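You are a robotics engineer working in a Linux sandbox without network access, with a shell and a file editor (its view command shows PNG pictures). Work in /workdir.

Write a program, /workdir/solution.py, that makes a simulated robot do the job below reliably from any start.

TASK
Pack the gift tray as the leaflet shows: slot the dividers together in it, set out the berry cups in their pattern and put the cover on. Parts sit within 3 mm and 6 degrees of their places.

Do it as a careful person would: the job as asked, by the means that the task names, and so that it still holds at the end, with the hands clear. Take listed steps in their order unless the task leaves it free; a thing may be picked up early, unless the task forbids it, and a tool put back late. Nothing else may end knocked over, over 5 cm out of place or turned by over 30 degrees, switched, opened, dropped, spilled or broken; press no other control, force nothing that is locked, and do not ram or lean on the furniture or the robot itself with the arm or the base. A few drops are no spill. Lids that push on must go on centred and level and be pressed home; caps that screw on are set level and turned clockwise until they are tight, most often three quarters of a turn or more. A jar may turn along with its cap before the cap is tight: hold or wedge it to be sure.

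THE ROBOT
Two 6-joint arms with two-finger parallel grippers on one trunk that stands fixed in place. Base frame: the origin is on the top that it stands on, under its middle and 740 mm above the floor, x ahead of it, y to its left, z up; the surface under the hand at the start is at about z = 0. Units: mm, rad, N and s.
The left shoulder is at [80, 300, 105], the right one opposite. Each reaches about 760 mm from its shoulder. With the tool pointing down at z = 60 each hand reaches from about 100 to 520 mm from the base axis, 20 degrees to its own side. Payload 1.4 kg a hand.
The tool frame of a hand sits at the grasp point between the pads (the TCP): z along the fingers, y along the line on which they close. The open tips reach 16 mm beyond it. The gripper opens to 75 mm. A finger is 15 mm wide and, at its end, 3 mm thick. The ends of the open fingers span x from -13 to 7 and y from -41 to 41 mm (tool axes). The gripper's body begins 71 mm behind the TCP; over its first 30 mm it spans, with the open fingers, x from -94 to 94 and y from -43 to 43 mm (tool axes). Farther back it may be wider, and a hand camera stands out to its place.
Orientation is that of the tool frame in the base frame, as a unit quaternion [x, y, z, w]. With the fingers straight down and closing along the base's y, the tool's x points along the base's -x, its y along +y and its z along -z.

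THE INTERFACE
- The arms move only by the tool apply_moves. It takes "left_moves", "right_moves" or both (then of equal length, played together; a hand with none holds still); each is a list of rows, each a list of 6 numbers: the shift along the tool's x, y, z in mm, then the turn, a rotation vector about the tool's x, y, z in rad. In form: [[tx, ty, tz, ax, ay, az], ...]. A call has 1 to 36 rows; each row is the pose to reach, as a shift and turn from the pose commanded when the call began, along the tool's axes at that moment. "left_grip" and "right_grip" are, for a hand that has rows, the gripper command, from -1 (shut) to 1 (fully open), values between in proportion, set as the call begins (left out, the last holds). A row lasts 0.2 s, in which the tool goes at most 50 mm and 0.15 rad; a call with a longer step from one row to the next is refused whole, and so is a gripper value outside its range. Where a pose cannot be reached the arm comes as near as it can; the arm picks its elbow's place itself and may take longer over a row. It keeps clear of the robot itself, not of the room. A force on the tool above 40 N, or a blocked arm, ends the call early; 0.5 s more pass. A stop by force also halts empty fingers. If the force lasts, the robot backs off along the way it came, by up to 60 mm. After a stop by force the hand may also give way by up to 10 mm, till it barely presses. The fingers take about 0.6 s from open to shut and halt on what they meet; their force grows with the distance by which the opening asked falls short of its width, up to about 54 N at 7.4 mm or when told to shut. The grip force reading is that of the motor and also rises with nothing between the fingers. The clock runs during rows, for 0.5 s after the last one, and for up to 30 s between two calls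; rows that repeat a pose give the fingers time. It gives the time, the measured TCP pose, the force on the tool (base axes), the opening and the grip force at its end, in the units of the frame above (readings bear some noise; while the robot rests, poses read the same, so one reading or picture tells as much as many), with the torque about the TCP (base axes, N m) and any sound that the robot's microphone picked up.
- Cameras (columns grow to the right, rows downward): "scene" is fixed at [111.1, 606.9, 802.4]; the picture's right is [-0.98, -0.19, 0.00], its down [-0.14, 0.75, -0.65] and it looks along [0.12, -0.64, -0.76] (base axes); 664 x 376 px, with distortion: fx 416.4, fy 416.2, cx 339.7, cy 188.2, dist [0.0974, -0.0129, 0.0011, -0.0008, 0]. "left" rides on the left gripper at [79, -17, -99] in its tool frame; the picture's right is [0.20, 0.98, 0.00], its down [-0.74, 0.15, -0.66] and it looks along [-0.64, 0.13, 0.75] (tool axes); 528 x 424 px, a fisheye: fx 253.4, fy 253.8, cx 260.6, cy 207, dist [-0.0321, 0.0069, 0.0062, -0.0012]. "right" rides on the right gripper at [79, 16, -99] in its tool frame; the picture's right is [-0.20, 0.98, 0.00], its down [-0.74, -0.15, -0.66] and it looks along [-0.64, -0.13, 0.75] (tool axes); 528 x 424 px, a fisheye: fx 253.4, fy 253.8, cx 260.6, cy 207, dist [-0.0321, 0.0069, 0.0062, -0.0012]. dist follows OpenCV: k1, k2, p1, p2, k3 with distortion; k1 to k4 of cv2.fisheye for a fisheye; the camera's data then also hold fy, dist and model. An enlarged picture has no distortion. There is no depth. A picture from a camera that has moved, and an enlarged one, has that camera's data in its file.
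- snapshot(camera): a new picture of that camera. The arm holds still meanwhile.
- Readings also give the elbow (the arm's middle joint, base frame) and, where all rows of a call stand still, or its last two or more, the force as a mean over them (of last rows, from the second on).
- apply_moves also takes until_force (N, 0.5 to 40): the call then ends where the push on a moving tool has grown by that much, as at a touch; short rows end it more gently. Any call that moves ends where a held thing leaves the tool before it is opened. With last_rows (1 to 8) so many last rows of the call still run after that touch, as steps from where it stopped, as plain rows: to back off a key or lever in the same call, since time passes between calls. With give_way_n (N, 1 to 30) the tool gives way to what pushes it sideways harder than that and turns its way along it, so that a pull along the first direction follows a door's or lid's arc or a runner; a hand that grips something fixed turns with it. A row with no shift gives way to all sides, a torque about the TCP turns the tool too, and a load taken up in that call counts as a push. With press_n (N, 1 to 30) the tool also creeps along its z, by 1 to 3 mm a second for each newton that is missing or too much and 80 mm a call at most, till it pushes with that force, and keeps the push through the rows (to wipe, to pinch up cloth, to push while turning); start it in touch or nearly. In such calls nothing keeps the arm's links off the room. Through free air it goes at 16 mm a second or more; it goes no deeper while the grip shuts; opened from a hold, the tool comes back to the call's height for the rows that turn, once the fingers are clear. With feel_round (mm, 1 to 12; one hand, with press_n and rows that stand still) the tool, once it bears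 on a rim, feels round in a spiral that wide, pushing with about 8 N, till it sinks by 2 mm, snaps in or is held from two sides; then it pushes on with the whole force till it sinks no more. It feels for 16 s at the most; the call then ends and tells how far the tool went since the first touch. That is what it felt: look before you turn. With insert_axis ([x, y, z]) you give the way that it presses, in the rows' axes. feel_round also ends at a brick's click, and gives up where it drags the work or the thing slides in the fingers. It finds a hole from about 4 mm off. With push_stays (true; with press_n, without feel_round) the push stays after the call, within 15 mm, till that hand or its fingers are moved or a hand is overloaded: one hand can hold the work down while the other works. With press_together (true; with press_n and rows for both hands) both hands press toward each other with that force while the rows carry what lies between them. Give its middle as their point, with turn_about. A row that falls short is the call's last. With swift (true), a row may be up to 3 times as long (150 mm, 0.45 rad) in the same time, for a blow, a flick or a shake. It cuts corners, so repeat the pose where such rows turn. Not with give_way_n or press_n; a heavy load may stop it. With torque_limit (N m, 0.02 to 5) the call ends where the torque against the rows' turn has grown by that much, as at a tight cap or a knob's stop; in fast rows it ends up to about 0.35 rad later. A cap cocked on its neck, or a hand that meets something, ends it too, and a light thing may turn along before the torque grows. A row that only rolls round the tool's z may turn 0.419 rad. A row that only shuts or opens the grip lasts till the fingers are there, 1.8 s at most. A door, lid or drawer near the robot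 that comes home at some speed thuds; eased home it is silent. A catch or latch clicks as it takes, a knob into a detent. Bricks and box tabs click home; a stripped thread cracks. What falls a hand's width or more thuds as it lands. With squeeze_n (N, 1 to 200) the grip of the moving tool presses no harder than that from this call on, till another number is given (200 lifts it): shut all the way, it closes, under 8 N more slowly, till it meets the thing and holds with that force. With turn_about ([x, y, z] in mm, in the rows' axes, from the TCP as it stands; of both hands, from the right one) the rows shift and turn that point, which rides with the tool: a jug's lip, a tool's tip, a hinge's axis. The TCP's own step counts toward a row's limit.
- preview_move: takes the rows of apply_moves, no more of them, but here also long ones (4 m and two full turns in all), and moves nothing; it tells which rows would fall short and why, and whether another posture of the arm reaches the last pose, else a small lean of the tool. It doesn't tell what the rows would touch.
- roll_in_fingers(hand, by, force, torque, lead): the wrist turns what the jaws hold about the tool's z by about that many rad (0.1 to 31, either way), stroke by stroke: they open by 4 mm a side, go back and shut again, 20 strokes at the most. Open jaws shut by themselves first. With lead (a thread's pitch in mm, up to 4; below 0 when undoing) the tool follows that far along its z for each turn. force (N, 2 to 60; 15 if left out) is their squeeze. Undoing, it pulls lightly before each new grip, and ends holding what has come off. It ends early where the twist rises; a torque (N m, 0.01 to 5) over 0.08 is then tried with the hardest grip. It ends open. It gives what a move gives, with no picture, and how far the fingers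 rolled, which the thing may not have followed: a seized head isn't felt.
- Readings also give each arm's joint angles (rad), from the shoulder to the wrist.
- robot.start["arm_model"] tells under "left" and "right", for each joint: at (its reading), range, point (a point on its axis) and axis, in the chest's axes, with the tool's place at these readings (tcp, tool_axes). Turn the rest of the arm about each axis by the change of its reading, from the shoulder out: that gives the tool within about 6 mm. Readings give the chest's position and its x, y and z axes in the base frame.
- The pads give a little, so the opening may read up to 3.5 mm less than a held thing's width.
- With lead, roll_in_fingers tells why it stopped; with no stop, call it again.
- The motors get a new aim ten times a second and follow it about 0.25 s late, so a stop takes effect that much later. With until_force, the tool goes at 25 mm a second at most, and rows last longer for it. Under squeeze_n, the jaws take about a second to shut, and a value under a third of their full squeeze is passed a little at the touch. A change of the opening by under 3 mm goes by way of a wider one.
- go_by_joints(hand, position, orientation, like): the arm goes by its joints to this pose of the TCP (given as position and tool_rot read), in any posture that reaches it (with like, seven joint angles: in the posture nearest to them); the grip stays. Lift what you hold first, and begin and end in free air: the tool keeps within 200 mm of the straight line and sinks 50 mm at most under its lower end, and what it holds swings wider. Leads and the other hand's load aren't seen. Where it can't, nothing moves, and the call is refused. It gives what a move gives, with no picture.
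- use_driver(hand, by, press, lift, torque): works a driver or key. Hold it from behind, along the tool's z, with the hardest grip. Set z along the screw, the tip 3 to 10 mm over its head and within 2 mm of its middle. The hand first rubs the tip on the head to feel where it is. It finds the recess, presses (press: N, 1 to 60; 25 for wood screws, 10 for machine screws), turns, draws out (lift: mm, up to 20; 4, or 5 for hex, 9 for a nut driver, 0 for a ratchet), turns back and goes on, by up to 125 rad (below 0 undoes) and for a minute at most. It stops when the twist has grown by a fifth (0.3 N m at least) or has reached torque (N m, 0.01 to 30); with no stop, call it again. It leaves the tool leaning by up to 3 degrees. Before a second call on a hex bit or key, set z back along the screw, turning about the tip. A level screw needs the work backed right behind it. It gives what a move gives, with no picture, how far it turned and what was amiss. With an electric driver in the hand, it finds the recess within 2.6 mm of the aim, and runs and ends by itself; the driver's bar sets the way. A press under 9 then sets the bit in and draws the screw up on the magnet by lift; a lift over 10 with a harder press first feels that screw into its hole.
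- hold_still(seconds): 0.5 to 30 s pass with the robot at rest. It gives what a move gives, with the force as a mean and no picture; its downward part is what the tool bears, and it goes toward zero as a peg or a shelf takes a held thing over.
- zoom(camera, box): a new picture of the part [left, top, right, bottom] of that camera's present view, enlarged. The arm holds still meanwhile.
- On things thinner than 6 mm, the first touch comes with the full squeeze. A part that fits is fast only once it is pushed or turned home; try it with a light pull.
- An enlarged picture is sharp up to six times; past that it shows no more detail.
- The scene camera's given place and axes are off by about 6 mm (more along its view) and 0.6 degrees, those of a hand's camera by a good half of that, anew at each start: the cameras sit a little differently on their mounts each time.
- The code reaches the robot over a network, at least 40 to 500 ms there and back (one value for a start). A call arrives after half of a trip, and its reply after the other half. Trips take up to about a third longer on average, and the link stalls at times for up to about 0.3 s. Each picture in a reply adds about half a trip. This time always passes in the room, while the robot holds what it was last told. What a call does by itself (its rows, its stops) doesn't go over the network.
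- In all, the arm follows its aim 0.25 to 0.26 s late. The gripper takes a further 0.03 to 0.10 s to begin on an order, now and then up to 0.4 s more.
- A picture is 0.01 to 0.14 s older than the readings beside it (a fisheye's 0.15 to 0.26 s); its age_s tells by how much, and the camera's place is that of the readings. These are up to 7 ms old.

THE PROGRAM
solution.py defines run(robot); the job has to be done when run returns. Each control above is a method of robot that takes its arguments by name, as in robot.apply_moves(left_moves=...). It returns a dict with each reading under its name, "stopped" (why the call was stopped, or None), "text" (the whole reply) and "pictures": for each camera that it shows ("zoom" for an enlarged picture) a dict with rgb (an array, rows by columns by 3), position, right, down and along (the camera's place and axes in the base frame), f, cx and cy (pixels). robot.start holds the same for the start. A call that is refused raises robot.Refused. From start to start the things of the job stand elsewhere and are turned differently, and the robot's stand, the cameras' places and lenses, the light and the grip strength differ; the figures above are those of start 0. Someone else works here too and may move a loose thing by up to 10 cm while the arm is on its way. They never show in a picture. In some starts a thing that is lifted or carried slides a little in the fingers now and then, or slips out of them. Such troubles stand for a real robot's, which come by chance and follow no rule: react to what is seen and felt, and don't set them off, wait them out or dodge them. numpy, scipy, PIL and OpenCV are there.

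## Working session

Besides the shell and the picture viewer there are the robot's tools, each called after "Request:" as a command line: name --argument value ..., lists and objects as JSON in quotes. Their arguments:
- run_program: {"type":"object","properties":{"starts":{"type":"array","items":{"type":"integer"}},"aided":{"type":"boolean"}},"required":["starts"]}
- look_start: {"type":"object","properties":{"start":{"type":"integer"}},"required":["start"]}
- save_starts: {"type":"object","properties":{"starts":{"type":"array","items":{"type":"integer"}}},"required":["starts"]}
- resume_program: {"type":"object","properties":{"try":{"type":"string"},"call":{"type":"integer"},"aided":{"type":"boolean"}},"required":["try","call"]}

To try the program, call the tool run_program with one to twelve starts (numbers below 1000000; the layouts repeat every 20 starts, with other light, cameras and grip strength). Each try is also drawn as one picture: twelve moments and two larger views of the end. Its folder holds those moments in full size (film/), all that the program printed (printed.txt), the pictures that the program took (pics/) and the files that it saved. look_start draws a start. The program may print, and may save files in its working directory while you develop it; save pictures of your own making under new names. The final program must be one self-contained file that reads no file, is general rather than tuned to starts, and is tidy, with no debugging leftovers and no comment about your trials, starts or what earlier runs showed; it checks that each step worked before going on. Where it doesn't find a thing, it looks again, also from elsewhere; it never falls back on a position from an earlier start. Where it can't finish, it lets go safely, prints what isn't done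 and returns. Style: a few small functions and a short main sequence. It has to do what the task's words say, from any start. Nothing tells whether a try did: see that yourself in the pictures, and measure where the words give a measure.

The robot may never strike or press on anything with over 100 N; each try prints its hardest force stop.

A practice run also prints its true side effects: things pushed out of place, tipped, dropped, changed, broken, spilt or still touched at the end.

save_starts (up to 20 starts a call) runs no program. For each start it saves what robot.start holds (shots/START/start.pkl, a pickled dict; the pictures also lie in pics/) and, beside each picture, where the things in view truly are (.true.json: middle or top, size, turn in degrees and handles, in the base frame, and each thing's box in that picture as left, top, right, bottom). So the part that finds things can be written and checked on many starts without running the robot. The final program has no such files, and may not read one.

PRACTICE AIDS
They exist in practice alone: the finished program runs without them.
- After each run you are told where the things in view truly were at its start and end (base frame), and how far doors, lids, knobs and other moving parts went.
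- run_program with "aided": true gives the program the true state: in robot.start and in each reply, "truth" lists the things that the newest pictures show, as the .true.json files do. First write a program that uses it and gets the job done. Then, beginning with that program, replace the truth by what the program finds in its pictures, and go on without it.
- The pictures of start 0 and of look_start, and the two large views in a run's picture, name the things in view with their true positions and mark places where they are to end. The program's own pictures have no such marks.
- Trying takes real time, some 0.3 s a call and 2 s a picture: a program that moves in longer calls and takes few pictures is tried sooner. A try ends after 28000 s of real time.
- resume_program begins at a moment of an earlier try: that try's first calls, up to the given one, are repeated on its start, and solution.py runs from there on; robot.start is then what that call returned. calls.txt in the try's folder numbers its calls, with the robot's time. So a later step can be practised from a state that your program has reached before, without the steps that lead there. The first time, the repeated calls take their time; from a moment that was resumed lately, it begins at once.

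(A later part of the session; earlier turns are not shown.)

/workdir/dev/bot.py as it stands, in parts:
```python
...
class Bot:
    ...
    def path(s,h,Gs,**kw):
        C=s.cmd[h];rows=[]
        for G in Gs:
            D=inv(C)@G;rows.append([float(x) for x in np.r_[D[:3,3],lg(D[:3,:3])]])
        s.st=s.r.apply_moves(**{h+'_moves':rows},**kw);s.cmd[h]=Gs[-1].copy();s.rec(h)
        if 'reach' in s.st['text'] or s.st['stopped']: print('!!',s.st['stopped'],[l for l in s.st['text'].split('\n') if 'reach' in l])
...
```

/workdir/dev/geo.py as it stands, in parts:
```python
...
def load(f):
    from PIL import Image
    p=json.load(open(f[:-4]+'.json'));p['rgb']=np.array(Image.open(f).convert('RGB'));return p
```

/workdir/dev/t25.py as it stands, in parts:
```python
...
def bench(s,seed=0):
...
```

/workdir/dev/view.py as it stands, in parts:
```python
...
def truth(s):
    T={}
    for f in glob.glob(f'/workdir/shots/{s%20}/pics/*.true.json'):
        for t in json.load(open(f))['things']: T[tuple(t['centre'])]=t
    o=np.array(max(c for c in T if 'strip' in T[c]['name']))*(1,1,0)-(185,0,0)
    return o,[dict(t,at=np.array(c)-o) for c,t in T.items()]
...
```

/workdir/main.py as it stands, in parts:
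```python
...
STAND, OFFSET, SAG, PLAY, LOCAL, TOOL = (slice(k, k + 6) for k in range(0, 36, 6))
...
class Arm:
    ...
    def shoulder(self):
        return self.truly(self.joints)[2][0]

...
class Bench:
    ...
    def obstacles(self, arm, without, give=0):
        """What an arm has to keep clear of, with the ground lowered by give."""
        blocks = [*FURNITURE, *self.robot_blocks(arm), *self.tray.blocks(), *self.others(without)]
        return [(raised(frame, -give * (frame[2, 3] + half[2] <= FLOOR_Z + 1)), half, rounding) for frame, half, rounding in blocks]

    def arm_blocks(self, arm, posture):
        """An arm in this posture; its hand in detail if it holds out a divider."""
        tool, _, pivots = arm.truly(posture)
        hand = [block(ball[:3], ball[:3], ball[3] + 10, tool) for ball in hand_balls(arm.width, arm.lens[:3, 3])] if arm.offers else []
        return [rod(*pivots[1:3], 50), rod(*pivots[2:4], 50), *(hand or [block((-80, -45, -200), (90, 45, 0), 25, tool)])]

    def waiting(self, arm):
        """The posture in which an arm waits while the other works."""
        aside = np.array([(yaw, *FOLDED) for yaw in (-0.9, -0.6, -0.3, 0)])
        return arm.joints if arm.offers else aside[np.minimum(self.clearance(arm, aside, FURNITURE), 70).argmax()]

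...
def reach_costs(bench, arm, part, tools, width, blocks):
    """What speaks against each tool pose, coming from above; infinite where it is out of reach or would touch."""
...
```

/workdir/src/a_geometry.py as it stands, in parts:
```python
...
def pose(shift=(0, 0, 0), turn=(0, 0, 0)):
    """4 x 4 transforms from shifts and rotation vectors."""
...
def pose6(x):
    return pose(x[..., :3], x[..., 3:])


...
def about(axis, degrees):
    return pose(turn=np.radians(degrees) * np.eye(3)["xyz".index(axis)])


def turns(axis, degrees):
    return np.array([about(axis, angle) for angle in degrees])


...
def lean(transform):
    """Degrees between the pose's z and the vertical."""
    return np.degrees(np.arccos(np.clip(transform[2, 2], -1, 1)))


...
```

```bash
cd /workdir; cat dev/t25.py dev/t32.py dev/foot.py dev/mk.py dev/lg.sh dev/view.py
```

```text
# offline planner: whole job with teleporting pick/put
from view import *
import time, main
class R: pass
def bench(s,seed=0):
    d=pickle.load(open(f'/workdir/shots/{s}/start.pkl','rb'));r=R();r.start=d;o,T=truth(s)
    S=[Strip("gold divider", GOLD, at) for at in HOLDERS[:2]] + [Strip("white divider", WHITE, at) for at in HOLDERS[2:]]
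    C=[Cup("dark cup", DARK)] + [Cup(name, colour) for name, colour in [("white cup", WHITE), ("pink cup", PINK)] * 4]
    t=[t for t in T if 'cover' in t['name']][0];cov=Cover();cov.place=pose((*t['at'][:2],12))@about('z',t['yaw']);cov.lost=False
    TC=[t for t in T if 'cup' in t['name']];np.random.RandomState(seed).shuffle(TC)
    for c,t in zip(C,TC):
        c.lost=False;c.place=cup_poses(*t['at'][:2])[0]
        x,y=t['at'][:2];yaw=-90 if y<-385 else 0 if x>215 else 180
        if t['tilt']>30: c.place=cup_poses(*t['at'][:2])[0]@about('z',yaw)@pose((0,0,20))@about('y',t['tilt'])@pose((0,0,-22))
    b=Bench(r,pose(-o),S+[cov]+C[:len(TC)])
    for a in b.arms:
        aside = np.array([(yaw, -0.3, 1.9, 1.35, np.pi / 2, 0) for yaw in (-0.9, -0.6, -0.3, 0)]);a.joints=aside[np.minimum(b.clearance(a, aside, FURNITURE), 70).argmax()]
    return b
out=[]
def pick(b,m,w):
    arm,part,grasp=m.arm,m.part,m.grasp;part.place=part.place@m.turn;arm.hold=m.grip
    if np.isinf(m.cost): out.append('NOREACH');raise Failed('x')
    arm.load=part;part.in_hand=m.in_hand
    out.append(('' if m.grip is part.GRIP else '*')+'%s%s%.0f'%(part.name[0]+part.name.split()[-1][0],arm.side[0].upper(),(180-lean(part.place@grasp))*np.sign((part.place@grasp)[2,0]+1e-3)));arm.c=m.cost
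def put(b,arm,goals):
    part=arm.load;costs = goal_costs(b, arm, part, goals, arm.hold, inv(part.in_hand))
    goal=goals.poses[costs.argmin()];tl=180-lean(goal@inv(part.in_hand));arm.c-=goals.costs[costs.argmin()]
    part.place = b.tray.place @ goal
    if 5 < lean(goal) < 45: part.place = cup_poses(*part.place[:2, 3])[0]
    out[-1]+=('' if b.tray.covers(goal) else '>%.0f(%d,%d,lean %.0f)'%(tl,*goal[:2,3],lean(goal)))+('!%.0f'%arm.c if arm.c>25 else '');arm.load=part.in_hand=None
main.pick=pick;main.put=put
if __name__=='__main__':
  for s in map(int,sys.argv[1:]) if sys.argv[1:] else range(20):
    b=bench(s);out.clear();t0=time.time()
    for jobs in LEAFLET_STEPS.values():
        for name,goal in jobs:
            if all(p.packed for p in b.parts if p.name==name): continue
            try: fit_in(b,name,goal)
            except Failed as e: out.append('FAIL '+str(e))
    print('%2d'%s,len(out),*out,'%.0fs'%(time.time()-t0),flush=True)
# rebuild a bench with the arm errors of a logged run
from view import *
import t25
def logged(run,n):
    s=int(run.split('start')[1]);b=t25.bench(s%20);L=pickle.load(open('/workdir/runs/'+run+'/log.pkl','rb'))['log']
    for e in L:
        if e['kind']=='look' and e['n']<=n:
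            a=b.arms[SIDES.index(e['side'])];a.errors,a.stand,a.lens=e['errors'],e['stand'],e['lens']
    return b
if __name__=='__main__':
    b=logged('019_start20',106);part=b.parts[3];b.parts[2].place=pose((0,28.5,17))
    for a in b.arms:
        print(a.side,(a.errors[OFFSET]*57.3).round(1),a.limits.round(2).tolist())
        for tilt in (-45,-30,-15,0,15):
            row=[]
            for x in (-55,-35,-8,20,35,55):
                for t in part.TURNS:
                    g=part.place@t@pose((x,0,24))@DOWN@about('y',tilt)@pose((0,0,-10))
                    q,s=a.solve(np.array([g,raised(g,35)]));r=b.clearance(a,q,b.obstacles(a,part),9).min()
                    row.append('%3.0f/%3.0f'%(s.max(),r))
            print(tilt,*row)


# ================= development logging
import pickle as _pickle, time as _time, traceback as _tb
np.set_printoptions(linewidth=200, precision=2, suppress=True)
LOG = []; _lines = open('log.txt', 'w'); _state = dict(n=0, t=0, t0=_time.time())
def say(*a):
    print('[%3d %5.0f %4.0f]' % (_state['n'], _state['t'], _time.time() - _state['t0']), *a, file=_lines, flush=True)
def v6(T): return vector6(T) * [1, 1, 1, 57.296, 57.296, 57.296]
class Spy:
    def __init__(s, r): s._r = r; s.start = r.start; s.Refused = r.Refused; s.truth = None
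    def __getattr__(s, name):
        def call(**kw):
            _state['n'] += 1
            t0 = _time.time(); r = getattr(s._r, name)(**kw); _state['in ' + name] = _state.get('in ' + name, 0) + _time.time() - t0
            _state['t'] = r.get('time_s', _state['t'])
            if r.get('truth'): s.truth = r['truth']
            LOG.append(dict(kind='call', n=_state['n'], name=name, kw=kw, r={k: v for k, v in r.items() if k not in ('pictures', 'text')}))
            odd = [l for l in r['text'].split('\n') if 'reach' in l or 'sound' in l or 'heard' in l]
            if r['stopped'] or odd: say('!!', name, r['stopped'], odd)
            return r
        return call
_look = Arm.look
def _logged_look(s, *a, **k):
    before = s.tool; pre = dict(errors=s.errors.copy(), cov=s.cov.astype(np.float32))
    p, place = _look(s, *a, **k); p.n = _state['n']; _state['width'] = s.width
    LOG.append(dict(kind='look', n=p.n, side=s.side, camera=p.camera, tool=s.tool, lens=s.lens, width=s.width, joints=s.joints, slack=s.slack, share=max(p.shares),
                    stand=s.stand, cast=s.cast.copy(), truth=s.robot.truth, tray=place, **pre))
    say('  look', s.side[0], 'shares %.2f %.2f' % tuple(p.shares), 'jump', gap(s.tool, before) * [1, 1, 1, 57.3, 57.3, 57.3], 'at', s.tool[:3, 3].round(), 'tray', v6(place)[[0, 1, 5]], _true(a[0])[:28] if p.shares[1] else '')
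    return p, place
Arm.look = _logged_look
def _wrap(owner, name, after=None, before=None):
    f = getattr(owner, name) if owner else globals()[name]
    def g(*a, **k):
        if before: before(*a, **k)
        try: r = f(*a, **k)
        except Failed as e:
            if not hasattr(e, 'said'): e.said = 1; say('FAILED', e)
            raise
        if after: after(r, *a, **k)
        return r
    setattr(owner, name, g) if owner else globals().__setitem__(name, g)
def _fp(r, picture, shape, guess, frame, cov, reaches):
    _state['share'] = r[1][-1]; _state['shares'] = r[1]
_wrap(None, 'fit_pose', _fp)
_wrap(None, 'measure_cup', lambda r, *a: _state.update(score=r[0]))
def _true(part):
    t = _state['spy'].truth
    if not t: return ''
    m = moved(part.place, [(0, 0, {Tray: 28.5, Strip: 14, Cup: 25, Cover: 44}[type(part)])])[0] + _state.get('o', 0)
    t = [x for x in t if {Tray: 'gift tray', Strip: 'strip', Cup: 'cup', Cover: 'cover'}[type(part)] in x['name'] and 'board' not in x['name']]
    if not t: return ''
    x = min(t, key=lambda x: norm(x['centre'] - m)); return 'est-true %s tilt %s yaw %s' % (m - x['centre'], x['tilt'], x['yaw'])
def _rec(kind, s, picture, ok):
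    LOG.append(dict(kind=kind, n=getattr(picture, 'n', 0), name=s.name, place=s.place, in_hand=s.in_hand, ok=ok))
def _m(r, s, picture, *a):
    _rec('measure', s, picture, r)
    if not isinstance(s, Tray) or not r or norm(s.place[:3, 3] - _state.get('tr', 0)) > 0.7: _state.update(tr=s.place[:3, 3]) if isinstance(s, Tray) else 0; say('  measure', s.name, r, 'share %.2f' % _state['share'], ('score %.2f' % _state['score']) if isinstance(s, Cup) else '', v6(s.place), _true(s))
_wrap(Part, 'measure', _m)
def _h(r, s, picture, tool, slip):
    s.place = tool @ s.in_hand; _rec('hand', s, picture, r)
    say('  inhand', 'share', np.round(_state['shares'], 2), 'w %.1f' % _state['width'], v6(DOWN @ s.in_hand), 'place', v6(s.place), _true(s))
_wrap(Part, 'measure_in_hand', _h)
_wrap(None, 'pick', before=lambda b, m, w: say('PICK', m.part.name, v6(m.part.place).round(), len(m.goals.poses), 'goals cost %.0f' % m.cost, m.arm.side, '' if m.grip is m.part.GRIP else 'OTHERGRIP', '' if np.allclose(m.grasp @ m.in_hand, np.eye(4), atol=1e-3) else 'ROLLED', 'tilt %.0f' % (180 - lean(m.part.place @ m.turn @ m.grasp))))
_wrap(None, 'put', before=lambda b, a, g: say('PUT', a.load.name, len(g.poses), a.side, 'tilt %.0f' % (180 - lean(a.tool))))
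_wrap(None, 'fit_in', after=lambda r, b, n, g: say('DONE', n, g[:2, 3], '%.2f' % min(p.miss(b.tray.place @ g) for p in b.parts if p.name == n)))
_wrap(None, 'inspect', after=lambda r, b, j: say('INSPECT', r))
_wrap(None, 'lower', after=lambda r, b, a, g: r or say('NOT HOME %.1f' % a.load.miss(b.tray.place @ g)))
_wrap(None, 'find_lost', after=lambda r, b, p: say('found', [(q.name[:6], q.place[:2, 3].round().astype(int).tolist(), round(lean(q.place))) if not q.lost else q.name + ' LOST' for q in b.parts[4:]] if any(q.lost for q in b.parts) or _state['n'] < 50 else 'all'))
_run = globals().get('run')
def run(robot):
    try:
        _state['spy'] = Spy(robot)
        for t in robot.start.get('truth', []):
            if 'strip' in t['name'] and t['centre'][0] > 300 and 'o' not in _state: _state['o'] = np.array([290. if t['centre'][0] in (430, 475) else 240., t['centre'][1], 0])
        globals().get('trial', _run)(_state['spy'])
    except Exception:
        say(_tb.format_exc()); print(_tb.format_exc()[-600:])
    say('END cpu %.0f' % _time.process_time(), {k: round(v) for k, v in _state.items() if k.startswith('in ')})
    _pickle.dump(dict(log=LOG, start={k: v for k, v in robot.start.items() if k != 'pictures'}), open('log.pkl', 'wb'))
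def _sf(r, s, pictures, known):
    LOG.append(dict(kind='find', ns=[p.n for p in pictures], n=_state['n'], name=s.name, place=s.place, lost=s.lost, before=_state['before'], others=_state['others']))
    say('FIND', s.name, 'lost' if s.lost else 'ok', 'lean %.0f' % lean(s.place), v6(s.place).round(1), _true(s))
_wrap(Strip, 'find', _sf, lambda s, p, k: _state.update(before=s.place, others=FURNITURE[2:-3] + _state['bench'].others(s)))
_wrap(None, 'find_lost', before=lambda b, p: _state.update(bench=b))
_wrap(None, 'thread', after=lambda r, b, a, g: say('THREAD', r, 'looks', sum(e['kind'] == 'look' and e['n'] > _state['th'] for e in LOG)), before=lambda *a: _state.update(th=_state['n']))
_wrap(None, 'hand_over', before=lambda *a: say('HANDOVER'))
import glob,sys
src=''.join(open(f).read() for f in sorted(glob.glob('/workdir/src/*.py')))
open('/workdir/main.py','w').write(src)
if len(sys.argv)>1:
    foot='' if sys.argv[1]=='final' else open('/workdir/dev/foot.py').read()+''.join(open('/workdir/dev/'+a).read() for a in sys.argv[1:] if a!='dev')
    open('/workdir/solution.py','w').write(src+foot)
#!/bin/bash
# usage: lg.sh run [grep pattern] [from] [to]
cut -c1-5,17-215 /workdir/runs/$1/log.txt | sed 's/  */ /g; s/\[ /[/g; s/ \]/]/g; s/-0\. /0 /g; s/\. / /g; s/\.\]/]/g; s/est-true/e-t/; s/shares/sh/; s/share/sh/' | grep -E "${2:-.}" | awk -F'[][ ]' -v a=${3:-0} -v b=${4:-99999} '{n=$2+0} n>=a && n<=b'
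import sys,pickle,glob,json,os
sys.path.insert(0,'/workdir')
from main import *
from PIL import Image
np.set_printoptions(linewidth=200,precision=2,suppress=True)
PAL={TEAL:(0,150,150),PURPLE:(130,0,220),WOOD:(200,160,60),WHITE:(255,255,255),PINK:(255,150,200),DARK:(120,50,0),LEAF:(0,220,0),RED:(255,0,0),RIBBON:(255,0,130),BLACK:(0,0,0),OTHER:(100,100,255)}
def lab(p):
    o=np.zeros(p.labels.shape+(3,),np.uint8)
    for k,c in PAL.items(): o[p.labels==k]=c
    o[p.hidden>0]=o[p.hidden>0]//3+40;return o
def tile(ims,cols,out='/workdir/m.png'):
    w=max(i.shape[1] for i in ims);h=max(i.shape[0] for i in ims)
    W=Image.new('RGB',(w*cols,h*((len(ims)+cols-1)//cols)))
    for k,i in enumerate(ims): W.paste(Image.fromarray(np.clip(i,0,255).astype(np.uint8)),((k%cols)*w,(k//cols)*h))
    W.save(out)
def over(im,p,shape,seen,z=1,off=(0,0),reach=2):
    P,n,i,o=shape.outline(p,seen)
    if not len(P): return im
    uv=p.pixels(moved(seen,P));d=p.edges(uv,n,i,o,reach,shape.by_light)
    for u,e in zip(uv,d): cv2.circle(im,tuple(np.round((u-off+.5)*z-.5).astype(int)),0 if z<2 else 1,(255,0,0) if np.isnan(e) else (0,255,0) if abs(e)<1.2 else (255,255,0),-1)
    return im
def big(p,z=1): return np.ascontiguousarray(cv2.resize(np.clip(p.rgb,0,255).astype(np.uint8),None,fx=z,fy=z,interpolation=cv2.INTER_CUBIC))
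def rawpic(f):
    p=json.load(open(f[:-4]+'.json'));p['rgb']=np.array(Image.open(f).convert('RGB'));return p
def looks(run,ns=None):
    run=run if '/' in run else '/workdir/runs/'+run
    out=[]
    L=pickle.load(open(run+'/log.pkl','rb'))['log'];F=sorted((f for f in glob.glob(run+'/pics/*.png') if '/000_' not in f),key=lambda f:int(os.path.basename(f).split('_')[0]))
    N=[e['n'] for e in L if e['kind']=='call' and e['name'] in ('snapshot','zoom')];F=dict(zip(N,F[len(F)-len(N):]))
    for e in L:
        if e['kind']=='look' and (ns is None or e['n'] in ns):
            p=Picture(rawpic(F[e['n']]),e['cast'].copy());hide_gripper(p,e['lens'],e['width'])
            p.camera=e['camera'];p.e=e;p.n=e['n'];p.share=e['share'];out.append(p)
    return out
def mosaic(P,z=0,xr=(500,-400),yr=(900,-800),res=2):
    x,y=np.meshgrid(np.arange(xr[0],xr[1],-res),np.arange(yr[0],yr[1],-res),indexing='ij');X=np.stack([x,y,x*0+z],-1);S=0;W=1e-12
    for p in P:
        uv=p.pixels(moved(inv(p.camera),X.reshape(-1,3))).reshape(*x.shape,2).astype(np.float32)
        w=(p.labels_at(uv)>0)*(200/norm(X-p.camera[:3,3],axis=-1))**10
        S=S+cv2.remap(p.rgb,uv,None,cv2.INTER_LINEAR)*w[...,None];W=W+w[...,None]
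    o=np.ascontiguousarray(np.clip(S/W*1.3,0,255).astype(np.uint8))
    for v in range(-800,901,100):
        c=int((yr[0]-v)/res);cv2.line(o,(c,0),(c,8),(255,0,0));cv2.putText(o,str(v),(c-14,20),0,.35,(255,0,0))
        c=int((xr[0]-v)/res);cv2.line(o,(0,c),(8,c),(255,0,0));cv2.putText(o,str(v),(10,c+4),0,.35,(255,0,0))
    return o
def truth(s):
    T={}
    for f in glob.glob(f'/workdir/shots/{s%20}/pics/*.true.json'):
        for t in json.load(open(f))['things']: T[tuple(t['centre'])]=t
    o=np.array(max(c for c in T if 'strip' in T[c]['name']))*(1,1,0)-(185,0,0)
    return o,[dict(t,at=np.array(c)-o) for c,t in T.items()]
def crop(p,X,half=45,n=200,shapes=(),labels=False,gain=1.3):
    c=moved(inv(p.camera),[X])[0];uv=p.pixels(c);r=half/norm(c)*p.focal[0];z=n/(2*r)
    M=np.array([[1/z,0,uv[0]-r],[0,1/z,uv[1]-r]]);w=lambda i,f:cv2.warpAffine(i,M,(n,n),flags=f|cv2.WARP_INVERSE_MAP)
    im=w(np.clip(p.rgb*gain,0,255).astype(np.uint8),cv2.INTER_CUBIC)
    for sh,T in shapes: over(im,p,sh,inv(p.camera)@T,z,uv-r+.5-.5/z)
    return [im,w(lab(p),cv2.INTER_NEAREST)] if labels else [im]
```

```bash
cd /workdir/dev; python mk.py; (OMP_NUM_THREADS=1 python t25.py 2 8 11 12 & OMP_NUM_THREADS=1 python t25.py 13 15 18 ; wait) 2>&1 | cut -c1-600
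```

```text
13 15 gdL0 gdL0 wdL0 wdL-11 dcR-10 wcL0 wcL0 wcR-10 wcL-30>50(-75,-180,lean 20) wcR-10 pcL-20 pcR10 pcR-10 pcR-10 ccL-15 14s
 2 16 gdL0 gdL0 wdL0 wdL-11 dcR-20 wcL0 wcL-10 wcR-10 wcR-17>10(-143,45,lean 100) wcL40>50(-165,-45,lean 10) wcL0 pcL10 pcR10 pcR-10 pcR0 ccL-15 19s
15 14 gdL0 gdL-11 wdL0 wdL0 dcL10 wcL-10 wcL10 wcL10 wcL-28>50(-75,-270,lean 20) wcL-10 pcL0 pcL0 pcR-20 ccL-15 12s
18 16 gdL0 gdL0 wdL0 wdL0 dcR20 wcL-10 wcL-10 wcL-20 wcR-20 pcL20 *pcR31>10(33,-325,lean 100)!45 pcR40>50(15,-180,lean 10) pcL0 pcR30>50(15,-225,lean 20) pcL-10 ccL-15 19s
 8 29 gdL0 gdL0 wdL0 wdL0 dcL-10 wcL0 wcR-20 wcR-18>10(-93,-235,lean 100) wcL40>50(-30,-180,lean 10) wcL0 wcR-30>50(15,-225,lean 20) wcR-10 pcL0 pcR-20 pcR-10 NOREACH NOREACH NOREACH NOREACH NOREACH NOREACH NOREACH NOREACH NOREACH NOREACH NOREACH NOREACH FAIL the pink cup is not in its place ccL-15 74s
11 16 gdL0 gdL0 wdL0 wdL0 dcL-10 wcL0 wcL0 wcR-20 wcR10>10(-85,-251,lean 100) wcR40>50(-75,-180,lean 10) wcL0 pcL-20 pcL-20 pcR-20 pcR-20 ccL-15 20s
12 16 gdL0 gdL0 wdL0 wdL-11 dcL0 wcR-20 wcR-20 wcR10 wcR-15>0(-29,-203,lean 100) wcR40>50(-30,-180,lean 10) wcR-10 pcL0 pcL0 pcR-10 pcR0 ccL-15 19s
```

```bash
cd /workdir/dev; cat t43.py; python - <<'E'
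from view import *
for s in range(20):
    o,T=truth(s)
    print(s,o[:2],[(t['name'][:5],t['at'][:2].round().tolist(),t['tilt'],t['yaw']) for t in T if 'cup' in t['name'] and t['tilt']>30])
E
```

```text
# colour casts: geometry-based mat colour against percentile rule
from view import *
def chroma(rgb):
    rgb=cv2.GaussianBlur(rgb.astype(np.float32),(0,0),0.6);l=np.log(rgb+4);return l[...,0]-l[...,1],l[...,2]-l[...,1],rgb.mean(2)
def rule(red,blue,light):
    ok=(light>45)&(abs(blue)<0.3);low=np.percentile(red[ok],5);m=ok&(red<low+0.1)
    return np.median(red[m]),np.median(blue[m]),m.mean()
G=plane(range(-100,200,8),range(-350,350,8),12).reshape(-1,3);G=G[abs(G[:,:2]).max(1)>115]
seen=set();rows=[]
for run in sorted(glob.glob('/workdir/runs/0[12]*_*'),reverse=True):
    s=run.split('start')[1]
    if s in seen or int(os.path.basename(run)[:3])<16 or not os.path.exists(run+'/log.pkl'): continue
    seen.add(s);P=looks(run,range(0,29));out=[s]
    for side in SIDES:
        Q=[p for p in P if p.e['side']==side];g=[]
        for p in Q:
            r,b,l=chroma(p.rgb);uv=p.pixels(moved(inv(p.camera),G));k=p.labels_at(uv)>0;u,v=np.rint(uv[k]).astype(int).T;g+=list(zip(r[v,u],b[v,u],l[v,u]))
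        g=np.median(g,0);e=np.array([rule(*chroma(p.rgb)) for p in Q])
        out.append('%s mat %5.2f %5.2f L%3.0f first %5.2f %5.2f worst %4.2f'%(side[0],*g,*(e[0,:2]-g[:2]),abs(e[:,:2]-g[:2]).max()))
    out.append('scene %5.2f %5.2f %4.2f'%rule(*chroma(rawpic(run+'/pics/000_scene.png')['rgb'])) if os.path.exists(run+'/pics/000_scene.png') else '')
    print(*out)
0 [290. -20.] []
1 [290. 180.] []
2 [290.  80.] [('berry', [-161.0, 140.0], 98, -97.0)]
3 [ 290. -220.] [('berry', [166.0, -423.0], 100, 138.0)]
4 [290. 180.] [('berry', [-73.0, -414.0], 78, 166.0), ('berry', [24.0, -432.0], 100, -5.0)]
5 [290. 130.] []
6 [290.  80.] []
7 [290. 180.] []
8 [240. 130.] [('berry', [104.0, -433.0], 100, -144.0), ('berry', [273.0, -261.0], 100, -91.0), ('berry', [-104.0, -418.0], 100, 6.0)]
9 [290. 130.] []
10 [290. -20.] [('berry', [26.0, -431.0], 100, -40.0)]
11 [290. 180.] [('berry', [-177.0, -162.0], 100, 94.0)]
12 [290.  80.] [('berry', [-167.0, 145.0], 100, 86.0)]
13 [290.  80.] [('berry', [-171.0, -157.0], 100, 54.0)]
14 [290. 180.] [('berry', [141.0, -400.0], 78, 11.0)]
15 [290. 180.] [('berry', [-174.0, -244.0], 98, -76.0)]
16 [290.  80.] [('berry', [144.0, -428.0], 100, -177.0)]
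17 [290. 180.] [('berry', [20.0, -417.0], 98, 172.0)]
18 [290. 180.] [('berry', [-175.0, -362.0], 100, 101.0), ('berry', [85.0, -423.0], 100, 39.0)]
19 [290.  80.] []
```

```bash
cd /workdir; for r in 023_start48 023_start52 023_start58 023_start42; do echo $r; dev/lg.sh $r 'PICK .* cup' | tail -12 | cut -c1-170; done; cat dev/t45.py | head -40; cat dev/t48.py
```

```text
023_start48
[288 PICK white cup [-106 -394 24 72 80 -60] 840 goals cost 70 right tilt 33
[299 PICK white cup [-106 -395 24 65 90 -72] 840 goals cost 71 right tilt 33
[310 PICK white cup [-106 -395 24 66 89 -73] 840 goals cost 71 right tilt 33
[321 PICK white cup [-106 -395 24 64 90 -72] 840 goals cost 71 right tilt 33
[332 PICK white cup [-106 -395 24 65 90 -72] 840 goals cost 71 right tilt 33
[343 PICK white cup [-106 -394 24 65 90 -72] 840 goals cost 71 right tilt 33
[354 PICK white cup [-106 -395 24 65 90 -72] 840 goals cost 71 right tilt 33
[365 PICK white cup [-106 -394 24 65 90 -72] 840 goals cost 71 right tilt 33
[376 PICK white cup [-106 -394 24 65 89 -73] 840 goals cost 71 right tilt 33
[387 PICK white cup [-106 -394 24 65 90 -72] 840 goals cost 71 right tilt 33
[398 PICK white cup [-106 -394 24 65 90 -72] 840 goals cost 71 right tilt 33
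[409 PICK white cup [-106 -394 24 65 90 -72] 840 goals cost 71 right tilt 33
023_start52
[154 PICK dark cup [-141 147 24 136 5 -114] 242 goals cost 90 right tilt 15
[160 PICK dark cup [-143 144 24 15 -99 -9] 244 goals cost 96 left tilt 18
[174 PICK dark cup [-143 144 24 14 -99 -10] 244 goals cost 96 left tilt 18
[185 PICK dark cup [-143 145 24 14 -99 -10] 244 goals cost 96 left tilt 18
[196 PICK dark cup [-143 145 24 16 -99 -9] 244 goals cost 96 left tilt 18
[207 PICK dark cup [-143 144 24 15 -99 -10] 244 goals cost 96 left tilt 18
[218 PICK dark cup [-143 145 24 15 -99 -9] 244 goals cost 96 left tilt 18
[229 PICK dark cup [-143 145 24 17 -99 -8] 244 goals cost 97 left tilt 18
[240 PICK dark cup [-143 144 24 15 -99 -9] 244 goals cost 96 left tilt 18
[251 PICK dark cup [-145 143 24 9 -100 -15] 244 goals cost 97 left tilt 18
[262 PICK dark cup [-143 144 24 15 -99 -9] 244 goals cost 96 left tilt 18
[273 PICK dark cup [-144 145 24 20 -98 -5] 242 goals cost 98 left tilt 18
023_start58
[346 PICK pink cup [-151 -359 24 133 11 -112] 840 goals cost 66 right tilt 33
[358 PICK pink cup [-151 -359 24 127 -5 -104] 840 goals cost 66 right tilt 33
[369 PICK pink cup [-152 -359 24 127 -6 -104] 840 goals cost 66 right tilt 33
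[380 PICK pink cup [-151 -359 24 127 -7 -105] 840 goals cost 66 right tilt 33
[391 PICK pink cup [-151 -359 24 127 -6 -104] 840 goals cost 66 right tilt 33
[402 PICK pink cup [-151 -359 24 128 -9 -106] 840 goals cost 66 left tilt 33
[410 PICK pink cup [-151 -359 24 126 -5 -104] 840 goals cost 67 right tilt 33
[424 PICK pink cup [-151 -359 24 127 -7 -105] 840 goals cost 67 right tilt 33
[439 PICK pink cup [-151 -358 24 126 -2 -103] 840 goals cost 67 right tilt 33
[454 PICK pink cup [-152 -358 24 126 -4 -103] 840 goals cost 67 right tilt 33
[469 PICK pink cup [-152 -358 24 126 -4 -104] 840 goals cost 67 right tilt 33
[484 PICK pink cup [-152 -359 24 127 -6 -104] 840 goals cost 67 right tilt 33
023_start42
[223 PICK white cup [-32 -330 12 0 0 0] 24 goals cost 13 right tilt 20
[250 PICK white cup [128 -392 0 0 0 -0] 24 goals cost 10 right tilt 0
[273 PICK white cup [170 -145 12 0 0 -0] 24 goals cost 12 right tilt 10
[294 PICK pink cup [-160 -71 0 0 0 0] 24 goals cost 8 left tilt 10
[314 PICK pink cup [54 56 17 0 0 45] 24 goals cost 21 left tilt 10
[335 PICK pink cup [-156 -198 0 0 0 0] 24 goals cost 8 left tilt 0
[354 PICK pink cup [-59 57 17 0 0 45] 24 goals cost 20 left tilt 10
[371 PICK pink cup [-61 64 17 0 0 0] 24 goals cost 13 left tilt 0
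[387 PICK pink cup [-60 59 17 0 0 -0] 24 goals cost 18 left tilt 10
[408 PICK pink cup [-75 -215 12 0 0 -0] 24 goals cost 11 left tilt 20
[437 PICK pink cup [60 -56 17 0 0 -44] 24 goals cost 21 left tilt 10
[460 PICK pink cup [18 -249 12 0 0 -0] 24 goals cost 9 right tilt 0
from view import *
import re,types
G=pickle.load(open('/workdir/runs/024_start1/guard.pkl','rb'))
st=pickle.load(open('/workdir/shots/1/start.pkl','rb'))
arm=Arm(types.SimpleNamespace(start=st),'left',np.eye(4))
B=[];OK=[]
for g in G:
    m=re.search(r"\(row (\d+): ([^;]*);",g['text'])
    k=int(m[1]) if m else len(g['way'])+1
    if m and 'body' in m[2] and k>=6: B.append((g['way'][k-2],g['way'][k-1],g['width']))
    if k>=6: OK+=[(q,g['width']) for q in g['way'][3:k-1]]
print(len(B),len(OK))
if __name__=='__main__':
    blocks={'post':block((-15,-15,0),(15,15,45),35),'mast':block((0,0,0),(0,0,900),30,pose((0,0,85))@about('y',-20)),
     'foot':block((60,300,0),(60,300,105),40),'sh':block((60,300,105),(60,300,105),60),'foot2':block((60,-300,0),(60,-300,105),40),'sh2':block((60,-300,105),(60,-300,105),60)}
    rows=[]
    for a,b,w in B:
        q=(a+b)/2;tool,_,piv=arm.chain(q);balls=hand_balls(w,arm.lens[:3,3]);P=np.vstack([moved(tool,balls[:,:3]),piv[2:5]]);r=np.r_[balls[:,3],60,55,55]
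        d={k:depth_to([v],P)-r for k,v in blocks.items()};k=min(d,key=lambda k:d[k].min());i=d[k].argmin()
        rows.append((k,i,d[k][i],P[i],q,w,tool[:3,3]))
    for k in blocks:
        R=[r for r in rows if r[0]==k]
        for i in sorted({r[1] for r in R}):
            S=[r for r in R if r[1]==i];print(k,i,(hand_balls(58,arm.lens[:3,3])[i].round() if i<46 else ''),len(S),np.sort([r[2] for r in S]).round().astype(int).tolist())
from t45 import *
from scipy.optimize import least_squares
def pts(Q,W):
    tool,ax,piv=arm.chain(np.array(Q));hb={w:hand_balls(w,arm.lens[:3,3]) for w in (14,58)}
    b=np.array([hb[w] for w in W]);P=np.einsum('nij,nkj->nki',tool[:,:3,:3],b[...,:3])+tool[:,None,:3,3]
    return P,b[...,3],piv
QB=np.array([(a+b)/2 for a,b,w in B]);PB=pts(QB,[w for a,b,w in B]);QO=np.array([q for q,w in OK]);PO=pts(QO,[w for q,w in OK])
def seg(P,a,b):
    a,b=np.broadcast_to(a,(len(P),3)),np.broadcast_to(b,(len(P),3))
    t=np.clip(((P-a[:,None])*(b-a)[:,None]).sum(-1)/(((b-a)**2).sum(-1)[:,None]+1e-9),0,1);return norm(P-a[:,None]-t[...,None]*(b-a)[:,None],axis=-1)
names='sh up x0 x1 z1 h rp cam post postz pw mast mx tilt fore'.split()
def parts(x,D):
    P,R,piv=D;v=dict(zip(names,x));R=R.copy();R[:,45]=v['cam']
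    m0=np.array([v['mx'],0,85]);m1=m0+900*np.array([-np.sin(v['tilt']/57.3),0,np.cos(v['tilt']/57.3)])
    return dict(sh=(norm(P-piv[:,1:2],axis=-1)-R).min(1)-v['sh'],up=(seg(P,piv[:,1],piv[:,2])-R).min(1)-v['up'],
      plate=(depth_to([block((v['x0'],y-v['h'],0),(v['x1'],y+v['h'],v['z1']),v['rp']) for y in (300,-300)],P)-R).min(1),
      post=(depth_to([block((-v['pw'],-v['pw'],0),(v['pw'],v['pw'],v['postz']),v['post'])],P)-R).min(1),mast=(seg(P,m0,m1)-R).min(1)-v['mast'],
      fore=seg(np.linspace(piv[:,2],piv[:,3],8).swapaxes(0,1),m0,m1).min(1)-v['fore'],
      sh2=(norm(P-(70,-320,105),axis=-1)-R).min(1)-v['sh'])
def res(x): return np.r_[np.min(list(parts(x,PB).values()),0),np.minimum(np.min(list(parts(x,PO).values()),0),0)*.5]
x0=np.array([48,38,25,95,60,100,10,20,10,80,35,20,0,20,36.])
r=least_squares(res,x0,loss='soft_l1',f_scale=3);print(dict(zip(names,r.x.round(1).tolist())))
p=parts(r.x,PB);K=list(p);A=np.array([p[k] for k in K]);w=A.argmin(0)
for j,k in enumerate(K): print(k,np.sort(A.min(0)[w==j]).round().astype(int).tolist())
o=np.min(list(parts(r.x,PO).values()),0);print('ok but inside',np.sort(o)[[0,5,20,50,100]].round())
```

```bash
cd /workdir/dev; cat > t49.py <<'E'
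# feasibility of picking awkward lying cups under logged arm errors
from view import *
import t25,main
runs=[r for r in sorted(glob.glob('/workdir/runs/02[0-3]_*')) if os.path.exists(r+'/log.pkl')]
ERR={}
if os.path.exists('err.pkl'): ERR=pickle.load(open('err.pkl','rb'))
else:
  for r in runs:
    s=int(r.split('start')[1]);L=pickle.load(open(r+'/log.pkl','rb'))['log'];d={}
    for e in L:
        if e['kind']=='look': d[e['side']]=(e['errors'],e['stand'],e['lens'])
    o=truth(s)[0]
    if len(d)==2: ERR[s]={k:(v[0],pose(o)@pose6(v[0][STAND])@v[1],v[2]) for k,v in d.items()}
  pickle.dump(ERR,open('err.pkl','wb'))
def with_errors(layout,s):
    b=t25.bench(layout);o=truth(layout)[0]
    for a in b.arms:
        e,st,lens=ERR[s][a.side];a.errors=e.copy();a.errors[STAND]=0;a.errors[LOCAL]=0;a.stand=pose(-o)@st;a.lens=lens
    return b
def feas(b,cup,poses,wide):
    out=[]
    for a in b.arms:
        blocks=b.obstacles(a,cup)+b.arm_blocks(a.partner,b.waiting(a.partner))
        tools=(cup.place@cup.TURNS[:,None]@poses).reshape(-1,4,4);c=reach_costs(b,a,cup,tools,wide,blocks)
        out.append('%s%3d/%3.0f'%(a.side[0],np.isfinite(c).sum(),c.min()))
    return ' '.join(out)
if __name__=='__main__':
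  print(len(ERR))
  for layout in map(int,sys.argv[1:]):
    for s in list(ERR)[:14]:
        b=with_errors(layout,s)
        cup=min((p for p in b.parts if isinstance(p,Cup) and lean(p.place)>45),key=lambda p:min(norm(p.place[:2,3]-a.shoulder()[:2]) for a in b.arms))
        ends=pose((0,0,23.5))@about('x',90)@turns('z',(0,180))@pose((0,0,-9))
        print(layout,s,'| 58',feas(b,cup,cup.GRIP.poses,58),'| 48',feas(b,cup,cup.GRIP.poses,48),'| ends',feas(b,cup,ends,68),'| 60',feas(b,cup,ends,60),flush=True)
E
OMP_NUM_THREADS=1 python t49.py 8; (OMP_NUM_THREADS=1 python t49.py 12 > /tmp/a & OMP_NUM_THREADS=1 python t49.py 18 2 >/tmp/b; wait; cat /tmp/a /tmp/b)
```

```text
19
8 21 | 58 l  0/inf r  0/inf | 48 l  0/inf r  0/inf | ends l  0/inf r  0/inf | 60 l  0/inf r  0/inf
8 22 | 58 l  0/inf r  0/inf | 48 l  0/inf r  0/inf | ends l  0/inf r  0/inf | 60 l  0/inf r  0/inf
8 24 | 58 l  0/inf r  0/inf | 48 l  0/inf r  0/inf | ends l  0/inf r  0/inf | 60 l  0/inf r  0/inf
8 26 | 58 l  0/inf r  0/inf | 48 l  0/inf r  0/inf | ends l  0/inf r  0/inf | 60 l  0/inf r  0/inf
8 27 | 58 l  0/inf r  0/inf | 48 l  0/inf r  0/inf | ends l  0/inf r  0/inf | 60 l  0/inf r  0/inf
8 31 | 58 l  0/inf r  0/inf | 48 l  0/inf r  0/inf | ends l  0/inf r  0/inf | 60 l  0/inf r  0/inf
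8 25 | 58 l  0/inf r  0/inf | 48 l  0/inf r  0/inf | ends l  0/inf r  0/inf | 60 l  0/inf r  0/inf
8 33 | 58 l  0/inf r  0/inf | 48 l  0/inf r  0/inf | ends l  0/inf r  0/inf | 60 l  0/inf r  0/inf
8 34 | 58 l  0/inf r  0/inf | 48 l  0/inf r  1/ 27 | ends l  0/inf r  0/inf | 60 l  0/inf r  0/inf
8 40 | 58 l  0/inf r  0/inf | 48 l  0/inf r  0/inf | ends l  0/inf r  0/inf | 60 l  0/inf r  0/inf
8 42 | 58 l  0/inf r  0/inf | 48 l  0/inf r  0/inf | ends l  0/inf r  0/inf | 60 l  0/inf r  0/inf
8 44 | 58 l  0/inf r  0/inf | 48 l  0/inf r  0/inf | ends l  0/inf r  0/inf | 60 l  0/inf r  0/inf
8 48 | 58 l  0/inf r  0/inf | 48 l  0/inf r  2/ 29 | ends l  0/inf r  0/inf | 60 l  0/inf r  0/inf
8 51 | 58 l  0/inf r  0/inf | 48 l  0/inf r  0/inf | ends l  0/inf r  0/inf | 60 l  0/inf r  0/inf
19
12 21 | 58 l  0/inf r  7/  8 | 48 l  0/inf r  9/  6 | ends l  0/inf r  0/inf | 60 l  0/inf r  0/inf
12 22 | 58 l  4/ 12 r  0/inf | 48 l  6/ 12 r  0/inf | ends l  0/inf r  0/inf | 60 l  0/inf r  0/inf
12 24 | 58 l  2/ 17 r  0/inf | 48 l  6/ 13 r  0/inf | ends l  0/inf r  0/inf | 60 l  0/inf r  0/inf
12 26 | 58 l  0/inf r  7/  8 | 48 l  0/inf r  9/  6 | ends l  0/inf r  0/inf | 60 l  0/inf r  0/inf
12 27 | 58 l  4/ 11 r  2/ 61 | 48 l  6/  9 r  2/ 37 | ends l  0/inf r  0/inf | 60 l  0/inf r  0/inf
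12 31 | 58 l  3/ 13 r  6/  9 | 48 l  6/ 10 r  9/  8 | ends l  0/inf r  0/inf | 60 l  0/inf r  0/inf
12 25 | 58 l  4/ 12 r  0/inf | 48 l  6/ 10 r  0/inf | ends l  0/inf r  0/inf | 60 l  0/inf r  0/inf
12 33 | 58 l  2/ 14 r  2/ 17 | 48 l  6/ 12 r  4/ 13 | ends l  0/inf r  0/inf | 60 l  0/inf r  0/inf
12 34 | 58 l  4/ 12 r  9/  8 | 48 l  7/ 10 r 13/  6 | ends l  0/inf r  0/inf | 60 l  0/inf r  0/inf
12 40 | 58 l  4/ 12 r  0/inf | 48 l  7/  9 r  0/inf | ends l  0/inf r  0/inf | 60 l  0/inf r  0/inf
12 42 | 58 l  3/ 18 r  0/inf | 48 l  3/ 17 r  0/inf | ends l  0/inf r  0/inf | 60 l  0/inf r  0/inf
12 44 | 58 l  2/ 18 r  0/inf | 48 l  6/ 13 r  0/inf | ends l  0/inf r  0/inf | 60 l  0/inf r  0/inf
12 48 | 58 l  4/ 13 r  2/ 14 | 48 l  6/  9 r  3/  8 | ends l  0/inf r  0/inf | 60 l  0/inf r  0/inf
12 51 | 58 l  4/ 11 r  8/  8 | 48 l  6/  9 r  9/  8 | ends l  0/inf r  0/inf | 60 l  0/inf r  0/inf
19
18 21 | 58 l  0/inf r  0/inf | 48 l  0/inf r  0/inf | ends l  0/inf r  0/inf | 60 l  0/inf r  0/inf
18 22 | 58 l  0/inf r  0/inf | 48 l  0/inf r  0/inf | ends l  0/inf r  1/ 11 | 60 l  0/inf r  1/ 10
18 24 | 58 l  0/inf r  0/inf | 48 l  2/ 57 r  2/ 31 | ends l  2/ 10 r  1/ 12 | 60 l  2/  9 r  1/ 12
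18 26 | 58 l  0/inf r  0/inf | 48 l  0/inf r  0/inf | ends l  0/inf r  0/inf | 60 l  0/inf r  0/inf
18 27 | 58 l  0/inf r  0/inf | 48 l  0/inf r  0/inf | ends l  0/inf r  1/ 11 | 60 l  0/inf r  1/ 11
18 31 | 58 l  0/inf r  0/inf | 48 l  0/inf r  0/inf | ends l  0/inf r  0/inf | 60 l  0/inf r  0/inf
18 25 | 58 l  2/ 29 r  0/inf | 48 l  3/ 33 r  0/inf | ends l  1/ 15 r  1/ 11 | 60 l  1/ 15 r  1/ 10
18 33 | 58 l  0/inf r 14/  8 | 48 l  0/inf r 15/  9 | ends l  0/inf r  1/ 13 | 60 l  0/inf r  1/ 13
18 34 | 58 l  0/inf r  0/inf | 48 l  0/inf r  0/inf | ends l  0/inf r  0/inf | 60 l  0/inf r  0/inf
18 40 | 58 l  0/inf r  5/ 14 | 48 l  1/ 58 r  5/ 14 | ends l  1/ 14 r  0/inf | 60 l  1/ 14 r  0/inf
18 42 | 58 l  0/inf r  0/inf | 48 l  0/inf r  0/inf | ends l  0/inf r  1/ 11 | 60 l  0/inf r  1/ 10
18 44 | 58 l  0/inf r  0/inf | 48 l  2/ 57 r  9/ 15 | ends l  2/ 10 r  0/inf | 60 l  2/ 10 r  0/inf
18 48 | 58 l  0/inf r 21/  6 | 48 l  2/ 56 r 24/  5 | ends l  2/ 13 r  0/inf | 60 l  2/ 13 r  1/ 21
18 51 | 58 l  0/inf r  0/inf | 48 l  0/inf r  0/inf | ends l  0/inf r  0/inf | 60 l  0/inf r  0/inf
2 21 | 58 l  8/  9 r 10/  7 | 48 l 13/  7 r 14/  6 | ends l  0/inf r  0/inf | 60 l  0/inf r  0/inf
2 22 | 58 l 10/  8 r  2/  8 | 48 l 13/  7 r  6/  8 | ends l  0/inf r  0/inf | 60 l  0/inf r  0/inf
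2 24 | 58 l  6/ 10 r  0/inf | 48 l 13/  9 r  0/inf | ends l  0/inf r  0/inf | 60 l  0/inf r  0/inf
2 26 | 58 l  8/ 10 r 10/  7 | 48 l 13/  8 r 14/  6 | ends l  0/inf r  0/inf | 60 l  0/inf r  0/inf
2 27 | 58 l  8/  9 r  6/  7 | 48 l 15/  7 r 10/  6 | ends l  0/inf r  0/inf | 60 l  0/inf r  0/inf
2 31 | 58 l  8/  9 r 10/  7 | 48 l 14/  7 r 13/  6 | ends l  0/inf r  0/inf | 60 l  0/inf r  0/inf
2 25 | 58 l  8/ 10 r  6/  7 | 48 l 14/  8 r 10/  6 | ends l  0/inf r  0/inf | 60 l  0/inf r  0/inf
2 33 | 58 l  8/  9 r  4/  8 | 48 l 14/  8 r 10/  6 | ends l  0/inf r  0/inf | 60 l  0/inf r  0/inf
2 34 | 58 l 10/  9 r 12/  7 | 48 l 16/  7 r 15/  6 | ends l  0/inf r  0/inf | 60 l  0/inf r  0/inf
2 40 | 58 l  9/  9 r  2/ 12 | 48 l 14/  7 r  4/ 10 | ends l  0/inf r  0/inf | 60 l  0/inf r  0/inf
2 42 | 58 l  9/  8 r  5/  8 | 48 l 13/  7 r  9/  8 | ends l  0/inf r  0/inf | 60 l  0/inf r  0/inf
2 44 | 58 l  6/ 10 r  0/inf | 48 l 14/  9 r  0/inf | ends l  0/inf r  0/inf | 60 l  0/inf r  0/inf
2 48 | 58 l 10/  9 r  4/  8 | 48 l 13/  8 r  8/  6 | ends l  0/inf r  0/inf | 60 l  0/inf r  0/inf
2 51 | 58 l  8/  9 r 10/  7 | 48 l 15/  7 r 14/  6 | ends l  0/inf r  0/inf | 60 l  0/inf r  0/inf
```

```bash
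cd /workdir/dev; OMP_NUM_THREADS=1 python t48.py; cat x3.py; python - <<'E'
from view import *
import t25
b=t25.bench(8);a=b.arms[1];print(a.pivots,a.limits,a.zero)
E
```

```text
312 6811
{'sh': 47.6, 'up': 38.6, 'x0': 6.1, 'x1': 118.2, 'z1': 86.2, 'h': 130.9, 'rp': -24.0, 'cam': 18.6, 'post': -44.0, 'postz': 135.1, 'pw': 75.0, 'mast': 15.7, 'mx': 6.4, 'tilt': 17.3, 'fore': 33.0}
sh [-11, -10, -10, -10, -10, -9, -9, -9, -8, -8, -7, -7, -7, -7, -6, -6, -5, -5, -5, -5, -5, -5, -5, -4, -4, -4, -4, -4, -3, -3, -3, -2, -2, -2, -2, -2, -2, -2, -2, -2, -2, -2, -2, -2, -2, -2, -2, -2, -2, -1, -1, -1, -1, -1, -1, -1, -1, -1, -1, -1, -1, -1, -1, -1, -1, -1, 0, 0, 0, 0, 0, 0, 0, 0, 0, 0, 0, 0, 0, 0, 0, 0, 0, 0, 0, 0, 0, 0, 0, 0, 1, 1, 1, 1, 1, 1, 1, 1, 1, 1, 1, 1, 1, 1, 1, 1, 1, 1, 1, 1, 1, 1, 1, 1, 1, 2, 2, 2, 2, 2, 2, 2, 2, 2, 2, 2, 2, 2, 2, 2, 2, 2, 3, 3, 3, 3, 3, 3, 3, 3, 3, 3, 3, 3, 3, 3, 3, 3, 3, 3, 3, 4, 4, 4, 4, 4, 4, 4, 4, 4, 5, 5, 5, 5, 5, 5, 5, 5, 5, 6, 6, 6, 6, 7, 7, 7, 7, 7, 7, 8]
up [-6, -6, -4, -3, -3, -3, -3, -2, -1, 2, 2, 3, 3, 4, 4, 5, 6, 8, 9]
plate [-9, -6, -5, -5, -5, -5, -4, -4, -4, -4, -4, -3, -3, -3, -3, -2, -2, -2, -2, -2, -2, -2, -2, -1, -1, -1, -1, -1, -1, -1, 0, 0, 0, 0, 0, 0, 0, 0, 0, 0, 0, 1, 1, 1, 1, 1, 1, 1, 1, 1, 1, 1, 2, 2, 2, 2, 2, 2, 3, 3, 3, 3, 3, 3, 3, 3, 4, 4, 4, 4, 5, 5, 6, 6, 6, 7, 7, 7, 7, 7, 7, 8, 15]
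post [-10, -3, -3, -2, -1, -1, 2, 2, 2, 5, 6, 9, 9, 35]
mast [-4, -4, -4, -4, -3, -2, -2, 1, 2, 3, 5, 5, 5, 6, 7]
fore [0]
sh2 []
ok but inside [-10.  -8.  -5.  -3.  -1.]
# experiment: where does the robot's own guard stop the arm?
def trial(robot):
    rng = np.random.RandomState(int(abs(robot.start['left_position'][0] * 100 + robot.start['right_position'][2] * 1e4)) % 99991)
    l, r = Arm(robot, 'left', np.eye(4)), Arm(robot, 'right', np.eye(4)); l.partner, r.partner = r, l
    r.follow([np.array([-0.9, *FOLDED])]); l.follow([np.array([0.0, *FOLDED])])
    out = []
    for width in (58, 14):
        l.grip(width)
        n = 0
        while n < (330 if width > 20 else 120):
            if rng.rand() < 0.7:
                a = rng.uniform(-2.2, 2.2); way = np.array([np.cos(a), np.sin(a), 0]); z = rng.uniform(15, 110)
                ends = [(60, 300, z) + way * d for d in (210, 50)]
            else:
                a = rng.uniform(-1.0, 1.6); way = np.array([np.cos(a), np.sin(a), 0]); z = rng.uniform(15, 170)
                ends = [(0, 0, z) + way * d for d in (260, 50)] if rng.rand() < 0.5 else [(x, y, z) for y in [rng.uniform(-260, -50)] for x in (260, 40)]
            R = about('z', rng.uniform(0, 360)) @ DOWN @ about('y', rng.uniform(-50, 40))
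            goals = pose(np.linspace(*ends, 32)) @ R
            q, short = l.solve(goals)
            k = np.argmax(np.r_[short, 9] > 0.5)
            if k < 10 or abs(np.diff(q[:k], axis=0)).max() > 0.3: continue
            way = np.vstack([np.linspace(l.aim, q[0], 5)[1:-1], q[:k]])
            try: rep = robot._r.preview_move(left_moves=vector6(inv(l.chain(l.aim)[0]) @ l.chain(way)[0]).tolist())
            except robot.Refused as e: say(e); continue
            out.append(dict(way=way, width=width, text=rep['text'])); n += 1
    _pickle.dump(out, open('guard.pkl', 'wb'))
[[  60.  -300.1   64.2]
 [  80.  -299.9  105.1]
 [ 198.2 -298.9  341.2]
 [ 449.3 -296.7  365. ]
 [ 486.8 -296.4  290. ]
 [ 446.5 -296.5  255.7]] [[-2.54 -1.5   0.07 -1.5   0.07 -2.02]
 [ 2.98  2.02  3.01  1.5   3.07  2.02]] [ 0.01  0.46  1.25  1.45  1.56 -0.01]
```

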